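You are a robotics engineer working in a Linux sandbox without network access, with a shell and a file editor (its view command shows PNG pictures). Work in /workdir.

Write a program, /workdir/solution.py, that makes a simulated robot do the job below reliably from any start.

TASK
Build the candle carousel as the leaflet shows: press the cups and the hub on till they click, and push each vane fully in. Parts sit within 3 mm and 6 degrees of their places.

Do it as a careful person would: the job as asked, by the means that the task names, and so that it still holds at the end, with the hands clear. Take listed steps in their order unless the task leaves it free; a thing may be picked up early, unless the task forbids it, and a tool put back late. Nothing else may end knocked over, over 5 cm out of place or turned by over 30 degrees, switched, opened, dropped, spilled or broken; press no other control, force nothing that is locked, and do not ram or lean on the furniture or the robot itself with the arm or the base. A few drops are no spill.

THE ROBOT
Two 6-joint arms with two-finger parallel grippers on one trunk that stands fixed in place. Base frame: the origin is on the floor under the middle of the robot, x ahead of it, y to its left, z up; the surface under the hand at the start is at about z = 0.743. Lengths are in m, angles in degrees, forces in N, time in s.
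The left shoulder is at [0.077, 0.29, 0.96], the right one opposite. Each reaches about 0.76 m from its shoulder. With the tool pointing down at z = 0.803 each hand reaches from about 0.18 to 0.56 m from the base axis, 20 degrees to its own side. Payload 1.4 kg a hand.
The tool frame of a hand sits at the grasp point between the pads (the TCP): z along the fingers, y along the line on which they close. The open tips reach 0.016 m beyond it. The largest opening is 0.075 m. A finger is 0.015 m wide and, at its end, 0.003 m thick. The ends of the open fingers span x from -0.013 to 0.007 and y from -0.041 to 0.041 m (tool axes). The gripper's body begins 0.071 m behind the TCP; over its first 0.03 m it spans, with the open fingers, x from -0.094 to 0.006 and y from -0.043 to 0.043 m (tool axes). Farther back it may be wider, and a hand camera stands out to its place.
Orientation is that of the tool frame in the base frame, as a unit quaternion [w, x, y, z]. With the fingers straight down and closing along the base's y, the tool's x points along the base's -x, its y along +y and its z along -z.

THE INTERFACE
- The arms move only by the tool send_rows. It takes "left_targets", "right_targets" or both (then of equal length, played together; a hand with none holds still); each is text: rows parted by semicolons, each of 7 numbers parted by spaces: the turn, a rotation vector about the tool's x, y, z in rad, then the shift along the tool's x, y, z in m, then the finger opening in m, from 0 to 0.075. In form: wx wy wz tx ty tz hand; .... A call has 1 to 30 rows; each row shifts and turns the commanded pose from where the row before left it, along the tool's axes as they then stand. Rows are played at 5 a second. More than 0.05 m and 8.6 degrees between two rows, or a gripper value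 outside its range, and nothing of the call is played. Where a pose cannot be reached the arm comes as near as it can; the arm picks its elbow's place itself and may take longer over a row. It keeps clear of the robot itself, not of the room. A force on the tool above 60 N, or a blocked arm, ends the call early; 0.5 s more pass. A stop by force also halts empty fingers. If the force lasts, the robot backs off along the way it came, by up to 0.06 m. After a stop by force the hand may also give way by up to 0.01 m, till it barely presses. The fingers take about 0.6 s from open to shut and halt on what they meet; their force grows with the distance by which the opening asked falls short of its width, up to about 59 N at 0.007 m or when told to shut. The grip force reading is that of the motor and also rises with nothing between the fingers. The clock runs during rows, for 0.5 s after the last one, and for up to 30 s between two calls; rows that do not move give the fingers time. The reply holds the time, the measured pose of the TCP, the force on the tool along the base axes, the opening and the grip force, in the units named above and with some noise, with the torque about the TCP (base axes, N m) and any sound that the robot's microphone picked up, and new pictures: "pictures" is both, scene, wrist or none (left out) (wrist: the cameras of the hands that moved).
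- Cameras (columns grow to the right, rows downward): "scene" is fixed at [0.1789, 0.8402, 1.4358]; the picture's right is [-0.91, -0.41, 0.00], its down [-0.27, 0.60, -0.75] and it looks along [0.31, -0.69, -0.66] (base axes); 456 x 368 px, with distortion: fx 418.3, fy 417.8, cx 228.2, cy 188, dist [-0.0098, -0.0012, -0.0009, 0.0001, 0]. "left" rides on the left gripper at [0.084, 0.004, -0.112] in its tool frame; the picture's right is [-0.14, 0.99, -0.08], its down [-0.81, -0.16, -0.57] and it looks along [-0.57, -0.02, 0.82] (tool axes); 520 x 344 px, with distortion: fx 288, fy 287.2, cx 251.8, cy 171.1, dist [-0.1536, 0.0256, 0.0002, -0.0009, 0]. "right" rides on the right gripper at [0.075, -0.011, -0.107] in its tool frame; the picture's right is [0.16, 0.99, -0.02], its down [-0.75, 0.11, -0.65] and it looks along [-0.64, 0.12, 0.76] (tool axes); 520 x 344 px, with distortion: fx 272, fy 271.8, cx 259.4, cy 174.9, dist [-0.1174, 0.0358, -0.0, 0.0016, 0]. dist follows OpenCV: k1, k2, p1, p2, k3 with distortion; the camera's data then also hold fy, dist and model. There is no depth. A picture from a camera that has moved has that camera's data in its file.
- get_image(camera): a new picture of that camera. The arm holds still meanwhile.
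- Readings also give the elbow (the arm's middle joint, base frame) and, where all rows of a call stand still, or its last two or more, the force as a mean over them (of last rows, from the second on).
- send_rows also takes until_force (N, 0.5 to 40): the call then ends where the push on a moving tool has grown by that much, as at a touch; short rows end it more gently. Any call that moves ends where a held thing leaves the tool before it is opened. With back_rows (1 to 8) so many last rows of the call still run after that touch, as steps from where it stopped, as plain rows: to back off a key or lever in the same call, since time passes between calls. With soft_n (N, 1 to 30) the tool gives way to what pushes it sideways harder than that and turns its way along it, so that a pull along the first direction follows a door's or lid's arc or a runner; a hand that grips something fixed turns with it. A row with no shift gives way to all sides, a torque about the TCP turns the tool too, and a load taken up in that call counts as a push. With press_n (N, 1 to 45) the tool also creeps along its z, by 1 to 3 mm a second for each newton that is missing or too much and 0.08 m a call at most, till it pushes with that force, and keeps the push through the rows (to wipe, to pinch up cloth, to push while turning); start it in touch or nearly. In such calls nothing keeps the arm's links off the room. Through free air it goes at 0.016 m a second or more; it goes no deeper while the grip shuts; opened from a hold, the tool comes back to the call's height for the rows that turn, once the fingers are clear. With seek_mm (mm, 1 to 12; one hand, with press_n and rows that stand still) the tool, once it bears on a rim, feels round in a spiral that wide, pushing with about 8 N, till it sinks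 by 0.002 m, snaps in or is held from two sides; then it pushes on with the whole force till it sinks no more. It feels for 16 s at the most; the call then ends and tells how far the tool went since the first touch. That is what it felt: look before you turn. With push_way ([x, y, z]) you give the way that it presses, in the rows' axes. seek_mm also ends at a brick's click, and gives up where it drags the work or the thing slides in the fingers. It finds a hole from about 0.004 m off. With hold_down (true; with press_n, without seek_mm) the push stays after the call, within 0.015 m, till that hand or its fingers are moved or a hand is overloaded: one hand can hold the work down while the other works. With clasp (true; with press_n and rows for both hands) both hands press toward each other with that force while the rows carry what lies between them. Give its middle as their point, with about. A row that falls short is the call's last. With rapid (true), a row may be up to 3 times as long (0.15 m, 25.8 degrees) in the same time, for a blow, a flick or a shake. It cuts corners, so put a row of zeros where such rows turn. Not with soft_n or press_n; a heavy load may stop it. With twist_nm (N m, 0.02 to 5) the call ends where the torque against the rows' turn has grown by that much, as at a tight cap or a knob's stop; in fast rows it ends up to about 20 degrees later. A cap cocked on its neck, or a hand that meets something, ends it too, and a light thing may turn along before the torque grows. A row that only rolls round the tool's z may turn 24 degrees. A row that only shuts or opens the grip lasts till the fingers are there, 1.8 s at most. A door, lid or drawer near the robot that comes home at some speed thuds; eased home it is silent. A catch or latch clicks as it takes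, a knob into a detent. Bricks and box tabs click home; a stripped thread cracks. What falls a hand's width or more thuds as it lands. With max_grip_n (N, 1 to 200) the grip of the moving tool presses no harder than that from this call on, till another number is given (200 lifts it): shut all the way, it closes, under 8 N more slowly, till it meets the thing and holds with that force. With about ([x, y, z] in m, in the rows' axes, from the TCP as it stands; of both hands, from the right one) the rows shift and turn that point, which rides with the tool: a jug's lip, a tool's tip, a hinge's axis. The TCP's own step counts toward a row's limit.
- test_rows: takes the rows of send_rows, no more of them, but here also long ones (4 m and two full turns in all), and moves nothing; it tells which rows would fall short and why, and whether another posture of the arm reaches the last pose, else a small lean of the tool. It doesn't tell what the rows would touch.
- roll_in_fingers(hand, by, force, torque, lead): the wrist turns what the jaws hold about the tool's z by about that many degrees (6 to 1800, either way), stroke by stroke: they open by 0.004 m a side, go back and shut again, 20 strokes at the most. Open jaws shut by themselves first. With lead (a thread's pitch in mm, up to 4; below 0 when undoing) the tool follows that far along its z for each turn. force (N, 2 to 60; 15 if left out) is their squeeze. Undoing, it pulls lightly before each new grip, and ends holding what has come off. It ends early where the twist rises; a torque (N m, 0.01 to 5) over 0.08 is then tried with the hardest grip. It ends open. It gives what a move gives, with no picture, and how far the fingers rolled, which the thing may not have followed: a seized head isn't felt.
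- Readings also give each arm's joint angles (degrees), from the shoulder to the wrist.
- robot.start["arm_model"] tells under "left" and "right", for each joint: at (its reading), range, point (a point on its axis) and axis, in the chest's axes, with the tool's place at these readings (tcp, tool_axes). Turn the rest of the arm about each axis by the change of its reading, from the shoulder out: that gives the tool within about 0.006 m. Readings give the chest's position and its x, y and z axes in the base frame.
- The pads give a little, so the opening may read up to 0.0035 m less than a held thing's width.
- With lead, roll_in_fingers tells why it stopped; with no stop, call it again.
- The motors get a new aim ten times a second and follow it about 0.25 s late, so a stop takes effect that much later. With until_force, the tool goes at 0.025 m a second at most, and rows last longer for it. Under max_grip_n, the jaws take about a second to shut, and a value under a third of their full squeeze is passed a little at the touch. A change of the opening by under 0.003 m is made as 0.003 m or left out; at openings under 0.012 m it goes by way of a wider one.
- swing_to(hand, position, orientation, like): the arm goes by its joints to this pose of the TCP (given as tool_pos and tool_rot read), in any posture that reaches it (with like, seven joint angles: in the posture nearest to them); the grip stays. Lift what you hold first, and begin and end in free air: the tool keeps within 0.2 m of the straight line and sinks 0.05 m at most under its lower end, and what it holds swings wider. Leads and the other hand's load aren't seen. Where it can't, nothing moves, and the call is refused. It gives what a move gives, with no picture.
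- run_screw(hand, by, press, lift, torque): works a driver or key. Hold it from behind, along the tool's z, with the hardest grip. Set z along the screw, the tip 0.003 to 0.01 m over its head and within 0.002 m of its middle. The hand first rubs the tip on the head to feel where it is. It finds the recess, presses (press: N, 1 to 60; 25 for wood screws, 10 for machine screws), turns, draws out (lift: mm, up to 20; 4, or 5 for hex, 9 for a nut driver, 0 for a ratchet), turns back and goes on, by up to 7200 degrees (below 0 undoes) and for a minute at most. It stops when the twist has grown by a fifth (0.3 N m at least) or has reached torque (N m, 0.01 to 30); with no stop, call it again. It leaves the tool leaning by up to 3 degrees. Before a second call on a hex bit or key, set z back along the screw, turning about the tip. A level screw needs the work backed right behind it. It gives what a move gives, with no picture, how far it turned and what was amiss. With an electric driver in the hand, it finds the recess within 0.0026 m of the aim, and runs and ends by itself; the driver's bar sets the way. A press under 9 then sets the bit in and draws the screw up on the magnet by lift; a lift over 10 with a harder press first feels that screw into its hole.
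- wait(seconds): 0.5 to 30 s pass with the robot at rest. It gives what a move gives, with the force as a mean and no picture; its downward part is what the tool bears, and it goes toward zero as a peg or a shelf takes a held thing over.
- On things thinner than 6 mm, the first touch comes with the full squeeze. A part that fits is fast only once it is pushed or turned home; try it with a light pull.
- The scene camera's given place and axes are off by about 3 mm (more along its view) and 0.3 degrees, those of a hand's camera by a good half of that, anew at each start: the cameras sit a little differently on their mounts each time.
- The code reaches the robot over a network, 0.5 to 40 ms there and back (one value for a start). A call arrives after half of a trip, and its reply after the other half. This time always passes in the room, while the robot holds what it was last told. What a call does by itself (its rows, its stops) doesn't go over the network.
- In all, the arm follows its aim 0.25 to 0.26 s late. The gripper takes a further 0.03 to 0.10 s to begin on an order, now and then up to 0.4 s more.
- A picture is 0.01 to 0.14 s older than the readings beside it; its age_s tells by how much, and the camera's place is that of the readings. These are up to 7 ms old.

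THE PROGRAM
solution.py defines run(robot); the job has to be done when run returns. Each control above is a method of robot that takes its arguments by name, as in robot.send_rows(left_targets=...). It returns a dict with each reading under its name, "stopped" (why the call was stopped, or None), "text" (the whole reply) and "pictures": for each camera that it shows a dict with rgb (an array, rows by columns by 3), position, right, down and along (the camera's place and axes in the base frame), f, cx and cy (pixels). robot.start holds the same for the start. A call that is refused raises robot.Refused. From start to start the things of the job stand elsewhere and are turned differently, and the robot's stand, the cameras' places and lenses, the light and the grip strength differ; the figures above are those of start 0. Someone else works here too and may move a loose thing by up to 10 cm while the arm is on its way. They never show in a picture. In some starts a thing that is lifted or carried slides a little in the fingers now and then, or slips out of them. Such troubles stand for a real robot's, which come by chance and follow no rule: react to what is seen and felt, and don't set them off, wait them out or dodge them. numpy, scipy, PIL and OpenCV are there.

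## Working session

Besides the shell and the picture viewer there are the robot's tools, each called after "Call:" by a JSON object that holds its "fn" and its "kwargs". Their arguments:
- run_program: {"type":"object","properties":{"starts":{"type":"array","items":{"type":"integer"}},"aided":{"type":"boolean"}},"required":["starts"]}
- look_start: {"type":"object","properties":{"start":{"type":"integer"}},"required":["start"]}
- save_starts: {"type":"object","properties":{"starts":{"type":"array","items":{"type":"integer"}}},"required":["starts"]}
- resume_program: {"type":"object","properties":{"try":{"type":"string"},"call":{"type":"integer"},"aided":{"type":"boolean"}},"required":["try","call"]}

Start 0 reads:
time_s: 0.0
left_tool_pos: [0.3067, 0.1294, 0.9914]
left_tool_rot: [-0.001, 0.001, 1.0, -0.004]
left_contact_force: [0.1, -0.8, -0.6]
left_torque: [-0.01, 0.0, 0.01]
left_gripper_width: 0.0749
left_grasp_force: 0.0
left_joint angles: [30.2, 14.3, 0.0, 85.9, 79.8, 89.6, 30.1]
left_elbow: [0.133, 0.257, 1.216]
right_tool_pos: [0.2624, -0.0702, 0.9668]
right_tool_rot: [-0.003, -0.003, 1.0, 0.001]
right_contact_force: [-0.5, -0.8, -0.2]
right_torque: [0.02, -0.02, -0.04]
right_gripper_width: 0.0749
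right_grasp_force: 0.1
right_joint angles: [42.9, 14.4, 0.0, 91.4, 74.4, 89.7, 42.6]
right_elbow: [0.123, -0.242, 1.2158]
chest position: [-0.0001, 0.0003, 0.9599]
chest axes: [[1.0, 0.0, 0.0], [0.0, 1.0, 0.0], [0.0, 0.0, 1.0]]
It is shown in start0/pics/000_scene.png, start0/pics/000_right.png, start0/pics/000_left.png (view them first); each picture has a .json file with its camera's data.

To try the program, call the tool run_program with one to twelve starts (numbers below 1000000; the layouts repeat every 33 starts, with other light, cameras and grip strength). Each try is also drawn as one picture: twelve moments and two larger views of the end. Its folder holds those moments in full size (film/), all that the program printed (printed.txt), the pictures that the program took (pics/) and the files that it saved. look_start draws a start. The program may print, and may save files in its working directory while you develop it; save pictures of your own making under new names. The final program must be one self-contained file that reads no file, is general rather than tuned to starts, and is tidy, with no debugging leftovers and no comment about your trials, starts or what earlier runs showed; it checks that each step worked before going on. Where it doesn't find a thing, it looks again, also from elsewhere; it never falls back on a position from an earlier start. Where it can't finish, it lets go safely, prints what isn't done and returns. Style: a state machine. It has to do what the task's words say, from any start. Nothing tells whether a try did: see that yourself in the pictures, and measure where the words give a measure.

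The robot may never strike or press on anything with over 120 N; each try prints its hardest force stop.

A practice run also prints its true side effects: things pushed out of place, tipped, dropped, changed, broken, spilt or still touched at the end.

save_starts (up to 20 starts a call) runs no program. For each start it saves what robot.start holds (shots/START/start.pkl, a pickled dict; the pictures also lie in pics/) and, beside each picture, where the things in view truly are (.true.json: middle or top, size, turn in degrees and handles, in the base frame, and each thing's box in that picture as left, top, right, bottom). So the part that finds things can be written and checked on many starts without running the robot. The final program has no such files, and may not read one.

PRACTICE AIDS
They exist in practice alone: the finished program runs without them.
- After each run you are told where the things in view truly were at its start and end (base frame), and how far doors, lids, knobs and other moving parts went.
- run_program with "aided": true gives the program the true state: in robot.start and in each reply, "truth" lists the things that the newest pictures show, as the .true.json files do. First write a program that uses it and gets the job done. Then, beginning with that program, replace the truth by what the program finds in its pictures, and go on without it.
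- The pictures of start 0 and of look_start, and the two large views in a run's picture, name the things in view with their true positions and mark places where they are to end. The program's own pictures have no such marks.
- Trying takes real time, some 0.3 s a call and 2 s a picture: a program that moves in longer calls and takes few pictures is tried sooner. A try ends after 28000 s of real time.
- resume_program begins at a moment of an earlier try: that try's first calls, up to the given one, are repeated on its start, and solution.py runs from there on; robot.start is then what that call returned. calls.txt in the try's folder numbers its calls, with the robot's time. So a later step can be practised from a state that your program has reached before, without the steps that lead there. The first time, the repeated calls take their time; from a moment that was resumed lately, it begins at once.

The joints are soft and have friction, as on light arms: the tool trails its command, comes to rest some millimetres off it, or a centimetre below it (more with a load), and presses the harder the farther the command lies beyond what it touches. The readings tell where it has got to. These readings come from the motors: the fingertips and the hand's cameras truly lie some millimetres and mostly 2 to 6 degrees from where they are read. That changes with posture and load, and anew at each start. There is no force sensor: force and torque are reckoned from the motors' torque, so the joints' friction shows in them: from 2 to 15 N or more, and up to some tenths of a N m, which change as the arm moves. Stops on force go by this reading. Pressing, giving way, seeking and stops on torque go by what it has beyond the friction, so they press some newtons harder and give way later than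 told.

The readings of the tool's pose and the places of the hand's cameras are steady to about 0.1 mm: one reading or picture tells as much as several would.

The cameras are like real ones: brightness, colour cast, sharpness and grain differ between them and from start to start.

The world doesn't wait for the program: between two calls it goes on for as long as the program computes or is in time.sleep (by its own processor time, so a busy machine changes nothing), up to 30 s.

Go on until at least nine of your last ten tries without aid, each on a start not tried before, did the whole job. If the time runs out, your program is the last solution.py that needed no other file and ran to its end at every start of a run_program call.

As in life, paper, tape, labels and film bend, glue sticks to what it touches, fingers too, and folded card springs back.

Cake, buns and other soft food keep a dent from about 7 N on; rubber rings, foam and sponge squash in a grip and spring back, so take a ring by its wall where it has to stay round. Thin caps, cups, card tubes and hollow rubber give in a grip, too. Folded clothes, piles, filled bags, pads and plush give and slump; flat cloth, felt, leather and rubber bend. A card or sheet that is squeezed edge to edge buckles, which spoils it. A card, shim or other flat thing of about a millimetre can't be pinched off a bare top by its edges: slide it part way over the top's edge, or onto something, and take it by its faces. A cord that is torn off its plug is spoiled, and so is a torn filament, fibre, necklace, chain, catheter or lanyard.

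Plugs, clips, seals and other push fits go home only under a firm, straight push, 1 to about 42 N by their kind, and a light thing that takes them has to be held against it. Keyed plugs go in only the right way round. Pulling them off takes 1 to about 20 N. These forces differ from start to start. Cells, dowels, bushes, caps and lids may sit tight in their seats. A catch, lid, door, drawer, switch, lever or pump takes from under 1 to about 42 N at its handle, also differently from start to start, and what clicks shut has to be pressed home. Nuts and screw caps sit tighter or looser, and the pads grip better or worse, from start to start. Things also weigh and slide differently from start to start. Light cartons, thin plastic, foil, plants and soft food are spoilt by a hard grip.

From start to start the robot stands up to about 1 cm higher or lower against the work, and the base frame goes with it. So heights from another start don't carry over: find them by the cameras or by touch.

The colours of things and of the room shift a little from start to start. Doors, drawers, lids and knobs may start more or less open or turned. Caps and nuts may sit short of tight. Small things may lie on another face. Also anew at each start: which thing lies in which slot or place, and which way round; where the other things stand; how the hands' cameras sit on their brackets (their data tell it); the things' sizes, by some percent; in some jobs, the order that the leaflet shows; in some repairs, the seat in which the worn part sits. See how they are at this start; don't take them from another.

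```bash
cd /workdir && ls -laR . | head -50 && cat start0/pics/*.json; nproc; free -g; python3 -c "import cv2, scipy, numpy; print(cv2.__version__, scipy.__version__, numpy.__version__)"; pip list 2>/dev/null
```

```text
.:
total 16
drwxr-xr-x  4 agent agent 4096 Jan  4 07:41 .
drwxr-xr-x 22 root  root  4096 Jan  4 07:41 ..
drwxr-xr-x  2 agent agent 4096 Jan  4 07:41 pics
drwxr-xr-x  3 agent agent 4096 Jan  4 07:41 start0

./pics:
total 8
drwxr-xr-x 2 agent agent 4096 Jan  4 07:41 .
drwxr-xr-x 4 agent agent 4096 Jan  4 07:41 ..

./start0:
total 12
drwxr-xr-x 3 agent agent 4096 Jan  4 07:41 .
drwxr-xr-x 4 agent agent 4096 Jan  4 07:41 ..
drwxr-xr-x 2 agent agent 4096 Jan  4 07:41 pics

./start0/pics:
total 860
drwxr-xr-x 2 agent agent   4096 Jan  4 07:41 .
drwxr-xr-x 3 agent agent   4096 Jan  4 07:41 ..
-rw-r--r-- 1 agent agent    278 Jan  1  1970 000_left.json
-rw-r--r-- 1 agent agent 288140 Jan  1  1970 000_left.png
-rw-r--r-- 1 agent agent    274 Jan  1  1970 000_right.json
-rw-r--r-- 1 agent agent 284215 Jan  1  1970 000_right.png
-rw-r--r-- 1 agent agent    278 Jan  1  1970 000_scene.json
-rw-r--r-- 1 agent agent 281062 Jan  1  1970 000_scene.png
{"position": [0.2226, 0.1345, 1.1046], "right": [0.1435, 0.9871, 0.0703], "down": [0.8073, -0.1578, 0.5686], "along": [0.5724, -0.0248, -0.8196], "f": 288.0, "cx": 251.8, "cy": 171.1, "fy": 287.2, "dist": [-0.1536, 0.0256, 0.0002, -0.0009, 0], "model": "radial", "age_s": 0.025}{"position": [0.1882, -0.0823, 1.074], "right": [-0.1686, 0.9854, 0.0203], "down": [0.7549, 0.1158, 0.6455], "along": [0.6338, 0.1242, -0.7634], "f": 272.0, "cx": 259.4, "cy": 174.9, "fy": 271.8, "dist": [-0.1174, 0.0358, -0.0, 0.0016, 0], "model": "radial", "age_s": 0.037}{"position": [0.1789, 0.8402, 1.4358], "right": [-0.9114, -0.4115, 0.0], "down":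 [-0.2704, 0.5988, -0.7539], "along": [0.3103, -0.6871, -0.657], "f": 418.3, "cx": 228.2, "cy": 188.0, "fy": 417.8, "dist": [-0.0098, -0.0012, -0.0009, 0.0001, 0], "model": "radial", "age_s": 0.101}2
               total        used        free      shared  buff/cache   available
Mem:               3           0           3           0           0           3
Swap:              0           0           0
4.12.0 1.16.1 2.3.5
```

View /workdir/start0/pics/000_scene.png

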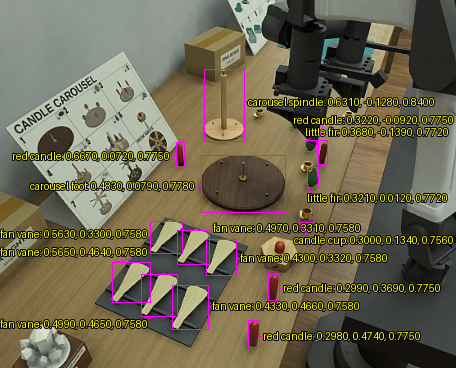

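View /workdir/start0/pics/000_right.png

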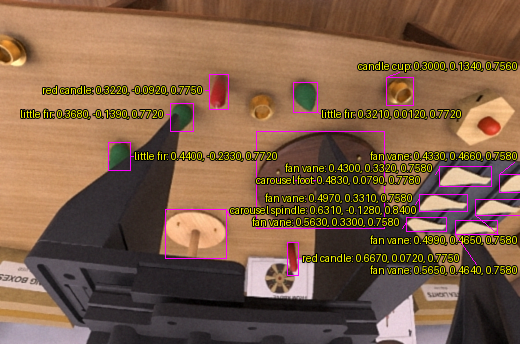

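View /workdir/start0/pics/000_left.png

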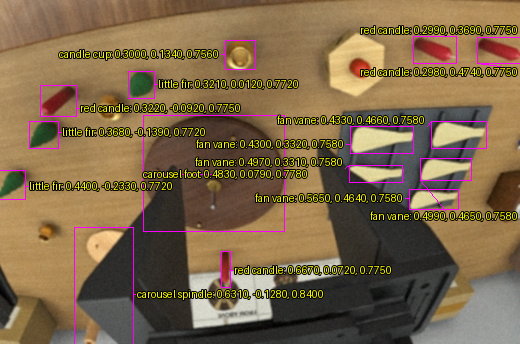

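Call:
{"fn": "save_starts", "kwargs": {"starts": [0,1,2,3,4,5,6,7,8,9,10,11,12,13,14,15,16,17,18,19]}}

```text
shots/0: start.pkl, pics/000_scene.true.json, pics/000_right.true.json, pics/000_left.true.json
shots/1: start.pkl, pics/000_scene.true.json, pics/000_right.true.json, pics/000_left.true.json
shots/2: start.pkl, pics/000_scene.true.json, pics/000_right.true.json, pics/000_left.true.json
shots/3: start.pkl, pics/000_scene.true.json, pics/000_right.true.json, pics/000_left.true.json
shots/4: start.pkl, pics/000_scene.true.json, pics/000_right.true.json, pics/000_left.true.json
shots/5: start.pkl, pics/000_scene.true.json, pics/000_right.true.json, pics/000_left.true.json
shots/6: start.pkl, pics/000_scene.true.json, pics/000_right.true.json, pics/000_left.true.json
shots/7: start.pkl, pics/000_scene.true.json, pics/000_right.true.json, pics/000_left.true.json
shots/8: start.pkl, pics/000_scene.true.json, pics/000_right.true.json, pics/000_left.true.json
shots/9: start.pkl, pics/000_scene.true.json, pics/000_right.true.json, pics/000_left.true.json
shots/10: start.pkl, pics/000_scene.true.json, pics/000_right.true.json, pics/000_left.true.json
shots/11: start.pkl, pics/000_scene.true.json, pics/000_right.true.json, pics/000_left.true.json
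shots/12: start.pkl, pics/000_scene.true.json, pics/000_right.true.json, pics/000_left.true.json
shots/13: start.pkl, pics/000_scene.true.json, pics/000_right.true.json, pics/000_left.true.json
shots/14: start.pkl, pics/000_scene.true.json, pics/000_right.true.json, pics/000_left.true.json
shots/15: start.pkl, pics/000_scene.true.json, pics/000_right.true.json, pics/000_left.true.json
shots/16: start.pkl, pics/000_scene.true.json, pics/000_right.true.json, pics/000_left.true.json
shots/17: start.pkl, pics/000_scene.true.json, pics/000_right.true.json, pics/000_left.true.json
shots/18: start.pkl, pics/000_scene.true.json, pics/000_right.true.json, pics/000_left.true.json
shots/19: start.pkl, pics/000_scene.true.json, pics/000_right.true.json, pics/000_left.true.json
```

Call:
{"fn": "look_start", "kwargs": {"start": 1}}

```text
time_s: 0.0
left_tool_pos: [0.2898, 0.4193, 0.9692]
left_tool_rot: [0.0, -0.002, 1.0, 0.007]
left_contact_force: [0.7, -1.1, -0.6]
left_torque: [0.01, -0.01, 0.0]
left_gripper_width: 0.0751
left_grasp_force: 0.0
left_joint angles: [-23.2, 5.5, 0.0, 101.3, 72.9, 90.7, -23.1]
left_elbow: [0.1019, 0.3179, 1.2229]
right_tool_pos: [0.3342, -0.2075, 0.971]
right_tool_rot: [-0.003, 0.0, 1.0, 0.001]
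right_contact_force: [-0.6, -0.6, -0.5]
right_torque: [0.01, -0.02, -0.04]
right_gripper_width: 0.0751
right_grasp_force: 0.1
right_joint angles: [16.1, 13.4, 0.0, 91.8, 75.3, 89.8, 16.2]
right_elbow: [0.138, -0.2769, 1.2171]
chest position: [-0.0001, -0.0002, 0.96]
chest axes: [[1.0, -0.0002, 0.0], [0.0002, 1.0, 0.0], [0.0, 0.0, 1.0]]
pictures: runs/002_start1/pics/000_scene.png, runs/002_start1/pics/000_right.png, runs/002_start1/pics/000_left.png
```

```bash
cd /workdir && ls -R shots/0 && cat shots/0/pics/000_scene.true.json; echo; cat shots/0/pics/000_right.true.json; echo; python3 -c "
import pickle
d=pickle.load(open('shots/0/start.pkl','rb'))
for k,v in d.items():
    if k!='pictures': print(k, ':', v)
for k,v in d['pictures'].items(): print(k, {a:(b if a!='rgb' else b.shape) for a,b in v.items()})
"
```

```text
shots/0:
pics
start.pkl

shots/0/pics:
000_left.json
000_left.png
000_left.true.json
000_right.json
000_right.png
000_right.true.json
000_scene.json
000_scene.png
000_scene.true.json
{"time_s": 0.0, "things": [{"name": "carousel foot", "centre": [0.483, 0.079, 0.778], "size": [0.213, 0.213, 0.07], "yaw": -70.0, "tilt": 0, "foot_top_z": [0.743, 0.813], "box": [201, 155, 285, 212]}, {"name": "carousel spindle", "centre": [0.631, -0.128, 0.84], "size": [0.115, 0.115, 0.195], "yaw": -159.0, "tilt": 0, "foot_top_z": [0.743, 0.938], "box": [204, 69, 244, 141]}, {"name": "little fir", "centre": [0.321, 0.012, 0.772], "size": [0.028, 0.028, 0.059], "yaw": 152.0, "tilt": 0, "foot_top_z": [0.743, 0.802], "box": [307, 167, 318, 187]}, {"name": "little fir", "centre": [0.368, -0.139, 0.772], "size": [0.028, 0.028, 0.059], "yaw": -95.0, "tilt": 0, "foot_top_z": [0.743, 0.802], "box": [305, 140, 316, 151]}, {"name": "little fir", "centre": [0.44, -0.233, 0.772], "size":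 [0.028, 0.028, 0.059], "yaw": -125.0, "tilt": 0, "foot_top_z": [0.743, 0.802]}, {"name": "red candle", "centre": [0.299, 0.369, 0.775], "size": [0.017, 0.017, 0.065], "yaw": 165.0, "tilt": 0, "foot_top_z": [0.743, 0.807], "box": [268, 274, 279, 300]}, {"name": "red candle", "centre": [0.667, 0.072, 0.775], "size": [0.017, 0.017, 0.065], "yaw": 104.0, "tilt": 0, "foot_top_z": [0.743, 0.807], "box": [176, 142, 184, 167]}, {"name": "red candle", "centre": [0.298, 0.474, 0.775], "size": [0.017, 0.017, 0.065], "yaw": -37.0, "tilt": 0, "foot_top_z": [0.743, 0.807], "box": [248, 320, 259, 347]}, {"name": "red candle", "centre": [0.322, -0.092, 0.775], "size": [0.017, 0.017, 0.065], "yaw": 118.0, "tilt": 0, "foot_top_z": [0.743, 0.807], "box": [318, 140, 327, 164]}, {"name": "fan vane", "centre": [0.433, 0.466, 0.758], "size": [0.095, 0.042, 0.004], "yaw": -91.0, "tilt": 0, "foot_top_z": [0.757, 0.76], "box": [172, 285, 208, 329]}, {"name": "fan vane", "centre": [0.499, 0.465, 0.758], "size": [0.095, 0.042, 0.004], "yaw": -91.0, "tilt": 0, "foot_top_z": [0.757, 0.76], "box": [141, 274, 177, 316]}, {"name": "fan vane", "centre": [0.565, 0.464, 0.758], "size": [0.095, 0.042, 0.004], "yaw": -91.0, "tilt": 0, "foot_top_z": [0.757, 0.76], "box": [112, 262, 150, 302]}, {"name": "fan vane", "centre": [0.43, 0.332, 0.758], "size": [0.095, 0.042, 0.004], "yaw": -91.0, "tilt": 0, "foot_top_z": [0.757, 0.76], "box": [206, 239, 236, 275]}, {"name": "fan vane", "centre": [0.497, 0.331, 0.758], "size": [0.095, 0.042, 0.004], "yaw": -91.0, "tilt": 0, "foot_top_z": [0.757, 0.76], "box": [177, 230, 209, 264]}, {"name": "fan vane", "centre": [0.563, 0.33, 0.758], "size": [0.095, 0.042, 0.004], "yaw": -91.0, "tilt": 0, "foot_top_z": [0.757, 0.76], "box": [150, 221, 182, 253]}, {"name": "candle cup",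 "centre": [0.3, 0.134, 0.756], "size": [0.034, 0.034, 0.027], "yaw": 66.0, "tilt": 0, "foot_top_z": [0.743, 0.769], "box": [299, 207, 313, 222]}]}
{"time_s": 0.0, "things": [{"name": "carousel foot", "centre": [0.483, 0.079, 0.778], "size": [0.213, 0.213, 0.07], "yaw": -70.0, "tilt": 0, "foot_top_z": [0.743, 0.813], "box": [256, 131, 384, 228]}, {"name": "carousel spindle", "centre": [0.631, -0.128, 0.84], "size": [0.115, 0.115, 0.195], "yaw": -159.0, "tilt": 0, "foot_top_z": [0.743, 0.938], "box": [165, 209, 226, 258]}, {"name": "little fir", "centre": [0.321, 0.012, 0.772], "size": [0.028, 0.028, 0.059], "yaw": 152.0, "tilt": 0, "foot_top_z": [0.743, 0.802], "box": [293, 82, 317, 112]}, {"name": "little fir", "centre": [0.368, -0.139, 0.772], "size": [0.028, 0.028, 0.059], "yaw": -95.0, "tilt": 0, "foot_top_z": [0.743, 0.802], "box": [170, 103, 193, 131]}, {"name": "little fir", "centre": [0.44, -0.233, 0.772], "size": [0.028, 0.028, 0.059], "yaw": -125.0, "tilt": 0, "foot_top_z": [0.743, 0.802], "box": [108, 142, 130, 170]}, {"name": "red candle", "centre": [0.299, 0.369, 0.775], "size": [0.017, 0.017, 0.065], "yaw": 165.0, "tilt": 0, "foot_top_z": [0.743, 0.807]}, {"name": "red candle", "centre": [0.667, 0.072, 0.775], "size": [0.017, 0.017, 0.065], "yaw": 104.0, "tilt": 0, "foot_top_z": [0.743, 0.807], "box": [287, 242, 298, 275]}, {"name": "red candle", "centre": [0.298, 0.474, 0.775], "size": [0.017, 0.017, 0.065], "yaw": -37.0, "tilt": 0, "foot_top_z": [0.743, 0.807]}, {"name": "red candle", "centre": [0.322, -0.092, 0.775], "size": [0.017, 0.017, 0.065], "yaw": 118.0, "tilt": 0, "foot_top_z": [0.743, 0.807], "box": [209, 74, 228, 109]}, {"name": "fan vane", "centre": [0.433, 0.466, 0.758], "size": [0.095, 0.042, 0.004], "yaw": -91.0, "tilt": 0, "foot_top_z": [0.757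, 0.76], "box": [499, 174, 529, 192]}, {"name": "fan vane", "centre": [0.499, 0.465, 0.758], "size": [0.095, 0.042, 0.004], "yaw": -91.0, "tilt": 0, "foot_top_z": [0.757, 0.76], "box": [475, 199, 521, 215]}, {"name": "fan vane", "centre": [0.565, 0.464, 0.758], "size": [0.095, 0.042, 0.004], "yaw": -91.0, "tilt": 0, "foot_top_z": [0.757, 0.76], "box": [455, 220, 497, 234]}, {"name": "fan vane", "centre": [0.43, 0.332, 0.758], "size": [0.095, 0.042, 0.004], "yaw": -91.0, "tilt": 0, "foot_top_z": [0.757, 0.76], "box": [439, 166, 491, 186]}, {"name": "fan vane", "centre": [0.497, 0.331, 0.758], "size": [0.095, 0.042, 0.004], "yaw": -91.0, "tilt": 0, "foot_top_z": [0.757, 0.76], "box": [419, 194, 467, 211]}, {"name": "fan vane", "centre": [0.563, 0.33, 0.758], "size": [0.095, 0.042, 0.004], "yaw": -91.0, "tilt": 0, "foot_top_z": [0.757, 0.76], "box": [406, 217, 446, 231]}, {"name": "candle cup", "centre": [0.3, 0.134, 0.756], "size": [0.034, 0.034, 0.027], "yaw": 66.0, "tilt": 0, "foot_top_z": [0.743, 0.769], "box": [386, 77, 413, 105]}]}
stopped : None
text : time_s: 0.0
left_tool_pos: [0.3067, 0.1294, 0.9914]
left_tool_rot: [-0.001, 0.001, 1.0, -0.004]
left_contact_force: [0.1, -0.8, -0.6]
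left_torque: [-0.01, 0.0, 0.01]
left_gripper_width: 0.0749
left_grasp_force: 0.0
left_joint angles: [30.2, 14.3, 0.0, 85.9, 79.8, 89.6, 30.1]
left_elbow: [0.133, 0.257, 1.216]
right_tool_pos: [0.2624, -0.0702, 0.9668]
right_tool_rot: [-0.003, -0.003, 1.0, 0.001]
right_contact_force: [-0.5, -0.8, -0.2]
right_torque: [0.02, -0.02, -0.04]
right_gripper_width: 0.0749
right_grasp_force: 0.1
right_joint angles: [42.9, 14.4, 0.0, 91.4, 74.4, 89.7, 42.6]
right_elbow: [0.123, -0.242, 1.2158]
chest position: [-0.0001, 0.0003, 0.9599]
chest axes: [[1.0, 0.0, 0.0], [0.0, 1.0, 0.0], [0.0, 0.0, 1.0]]
time_s : 0.0
left_tool_pos : [0.3067, 0.1294, 0.9914]
left_tool_rot : [-0.001, 0.001, 1.0, -0.004]
left_contact_force : [0.1, -0.8, -0.6]
left_torque : [-0.01, 0.0, 0.01]
left_gripper_width : 0.0749
left_grasp_force : 0.0
left_joint angles : [30.2, 14.3, 0.0, 85.9, 79.8, 89.6, 30.1]
left_elbow : [0.133, 0.257, 1.216]
right_tool_pos : [0.2624, -0.0702, 0.9668]
right_tool_rot : [-0.003, -0.003, 1.0, 0.001]
right_contact_force : [-0.5, -0.8, -0.2]
right_torque : [0.02, -0.02, -0.04]
right_gripper_width : 0.0749
right_grasp_force : 0.1
right_joint angles : [42.9, 14.4, 0.0, 91.4, 74.4, 89.7, 42.6]
right_elbow : [0.123, -0.242, 1.2158]
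chest position : [-0.0001, 0.0003, 0.9599]
chest axes : [[1.0, 0.0, 0.0], [0.0, 1.0, 0.0], [0.0, 0.0, 1.0]]
arm_model : {'left': {'at': [30.23, 14.27, 0.0, 85.87, 79.79, 89.62, 30.13], 'range': [[-148.0, 173.0], [-88.0, 118.0], [0.0, 0.0], [2.0, 175.0], [-88.0, 88.0], [2.0, 178.0], [-118.0, 118.0]], 'point': [[0.06, 0.3, -0.0409], [0.0773, 0.2899, 0.0], [0.0773, 0.2899, 0.0], [0.1335, 0.2571, 0.2559], [0.351, 0.1304, 0.2718], [0.3852, 0.1105, 0.1978], [0.351, 0.1301, 0.1625]], 'axis': [[0.0, 0.0, -1.0], [0.5035, 0.864, 0.0], [0.0, 0.0, 0.0], [0.5035, 0.864, 0.0], [0.5035, 0.864, 0.0], [0.864, -0.5035, 0.0012], [0.0022, 0.0063, 1.0]], 'slides': [False, False, False, False, False, False, False], 'tcp': [0.3067, 0.1294, 0.0316], 'tool_axes': [[-1.0, 0.0018, 0.0022], [0.0018, 1.0, -0.0063], [-0.0022, -0.0063, -1.0]]}, 'right': {'at': [42.9, 14.39, 0.0, 91.37, 74.37, 89.7, 42.61], 'range': [[-148.0, 173.0], [-88.0, 118.0], [0.0, 0.0], [2.0, 175.0], [-88.0, 88.0], [2.0, 178.0], [-118.0, 118.0]], 'point': [[0.06, -0.3, -0.0409], [0.0746, -0.2864, 0.0], [0.0746, -0.2864, 0.0], [0.1227, -0.2417, 0.2557], [0.3074, -0.0701, 0.2469], [0.3362, -0.0434, 0.1728], [0.3071, -0.0702, 0.1376]], 'axis': [[0.0, 0.0, 1.0], [-0.6807, 0.7325, 0.0], [0.0, 0.0, 0.0], [-0.6807, 0.7325, 0.0], [-0.6807, 0.7325, 0.0], [-0.7325, -0.6807, 0.0024], [-0.0053, 0.0022, -1.0]], 'slides': [False, False, False, False, False, False, False], 'tcp': [0.2624, -0.0701, 0.0068], 'tool_axes': [[-1.0, -0.005, 0.0053], [-0.005, 1.0, 0.0022], [-0.0053, 0.0022, -1.0]]}}
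scene {'position': array([0.1789, 0.8402, 1.4358]), 'right': array([-0.9114, -0.4115,  0.    ]), 'down': array([-0.2704,  0.5988, -0.7539]), 'along': array([ 0.3103, -0.6871, -0.657 ]), 'f': 418.3, 'cx': 228.2, 'cy': 188.0, 'fy': 417.8, 'dist': array([-0.0098, -0.0012, -0.0009,  0.0001,  0.    ]), 'model': 'radial', 'age_s': 0.101, 'rgb': (368, 456, 3)}
right {'position': array([ 0.1882, -0.0823,  1.074 ]), 'right': array([-0.1686,  0.9854,  0.0203]), 'down': array([0.7549, 0.1158, 0.6455]), 'along': array([ 0.6338,  0.1242, -0.7634]), 'f': 272.0, 'cx': 259.4, 'cy': 174.9, 'fy': 271.8, 'dist': array([-0.1174,  0.0358, -0.    ,  0.0016,  0.    ]), 'model': 'radial', 'age_s': 0.037, 'rgb': (344, 520, 3)}
left {'position': array([0.2226, 0.1345, 1.1046]), 'right': array([0.1435, 0.9871, 0.0703]), 'down': array([ 0.8073, -0.1578,  0.5686]), 'along': array([ 0.5724, -0.0248, -0.8196]), 'f': 288.0, 'cx': 251.8, 'cy': 171.1, 'fy': 287.2, 'dist': array([-0.1536,  0.0256,  0.0002, -0.0009,  0.    ]), 'model': 'radial', 'age_s': 0.025, 'rgb': (344, 520, 3)}
```

Call:
{"fn": "save_starts", "kwargs": {"starts": [20,21,22,23,24,25,26,27,28,29,30,31,32]}}

```text
shots/20: start.pkl, pics/000_scene.true.json, pics/000_right.true.json, pics/000_left.true.json
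shots/21: start.pkl, pics/000_scene.true.json, pics/000_right.true.json, pics/000_left.true.json
shots/22: start.pkl, pics/000_scene.true.json, pics/000_right.true.json, pics/000_left.true.json
shots/23: start.pkl, pics/000_scene.true.json, pics/000_right.true.json, pics/000_left.true.json
shots/24: start.pkl, pics/000_scene.true.json, pics/000_right.true.json, pics/000_left.true.json
shots/25: start.pkl, pics/000_scene.true.json, pics/000_right.true.json, pics/000_left.true.json
shots/26: start.pkl, pics/000_scene.true.json, pics/000_right.true.json, pics/000_left.true.json
shots/27: start.pkl, pics/000_scene.true.json, pics/000_right.true.json, pics/000_left.true.json
shots/28: start.pkl, pics/000_scene.true.json, pics/000_right.true.json, pics/000_left.true.json
shots/29: start.pkl, pics/000_scene.true.json, pics/000_right.true.json, pics/000_left.true.json
shots/30: start.pkl, pics/000_scene.true.json, pics/000_right.true.json, pics/000_left.true.json
shots/31: start.pkl, pics/000_scene.true.json, pics/000_right.true.json, pics/000_left.true.json
shots/32: start.pkl, pics/000_scene.true.json, pics/000_right.true.json, pics/000_left.true.json
```

View /workdir/runs/002_start1/pics/000_scene.png

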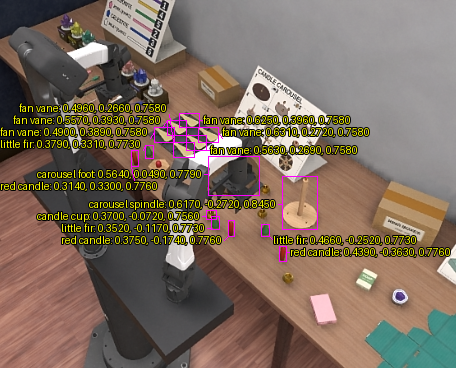

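```bash
cd /workdir && mkdir -p dev tmp && cat > dev/mont.py <<'E'
import sys, cv2, numpy as np
def mont(files, out, cols, scale=1.0, labels=None):
    ims=[cv2.imread(f) if isinstance(f,str) else f for f in files]
    ims=[cv2.resize(i,None,fx=scale,fy=scale,interpolation=cv2.INTER_CUBIC if scale>1 else cv2.INTER_AREA) for i in ims]
    h=max(i.shape[0] for i in ims); w=max(i.shape[1] for i in ims)
    rows=(len(ims)+cols-1)//cols
    M=np.zeros((rows*h,cols*w,3),np.uint8)
    for k,i in enumerate(ims):
        r,c=divmod(k,cols); M[r*h:r*h+i.shape[0],c*w:c*w+i.shape[1]]=i
        t=labels[k] if labels else (files[k][-28:] if isinstance(files[k],str) else str(k))
        cv2.putText(M,t,(c*w+3,r*h+12),0,0.42,(0,0,0),3);cv2.putText(M,t,(c*w+3,r*h+12),0,0.42,(0,255,255),1)
    cv2.imwrite(out,M)
if __name__=='__main__':
    mont(sys.argv[4:],sys.argv[1],int(sys.argv[2]),float(sys.argv[3]))
E
python3 dev/mont.py tmp/a.png 1 3 shots/0/pics/000_scene.png
python3 dev/mont.py tmp/b.png 4 1 $(for i in $(seq 1 12); do echo shots/$i/pics/000_scene.png; done)
```

```text
(no output)
```

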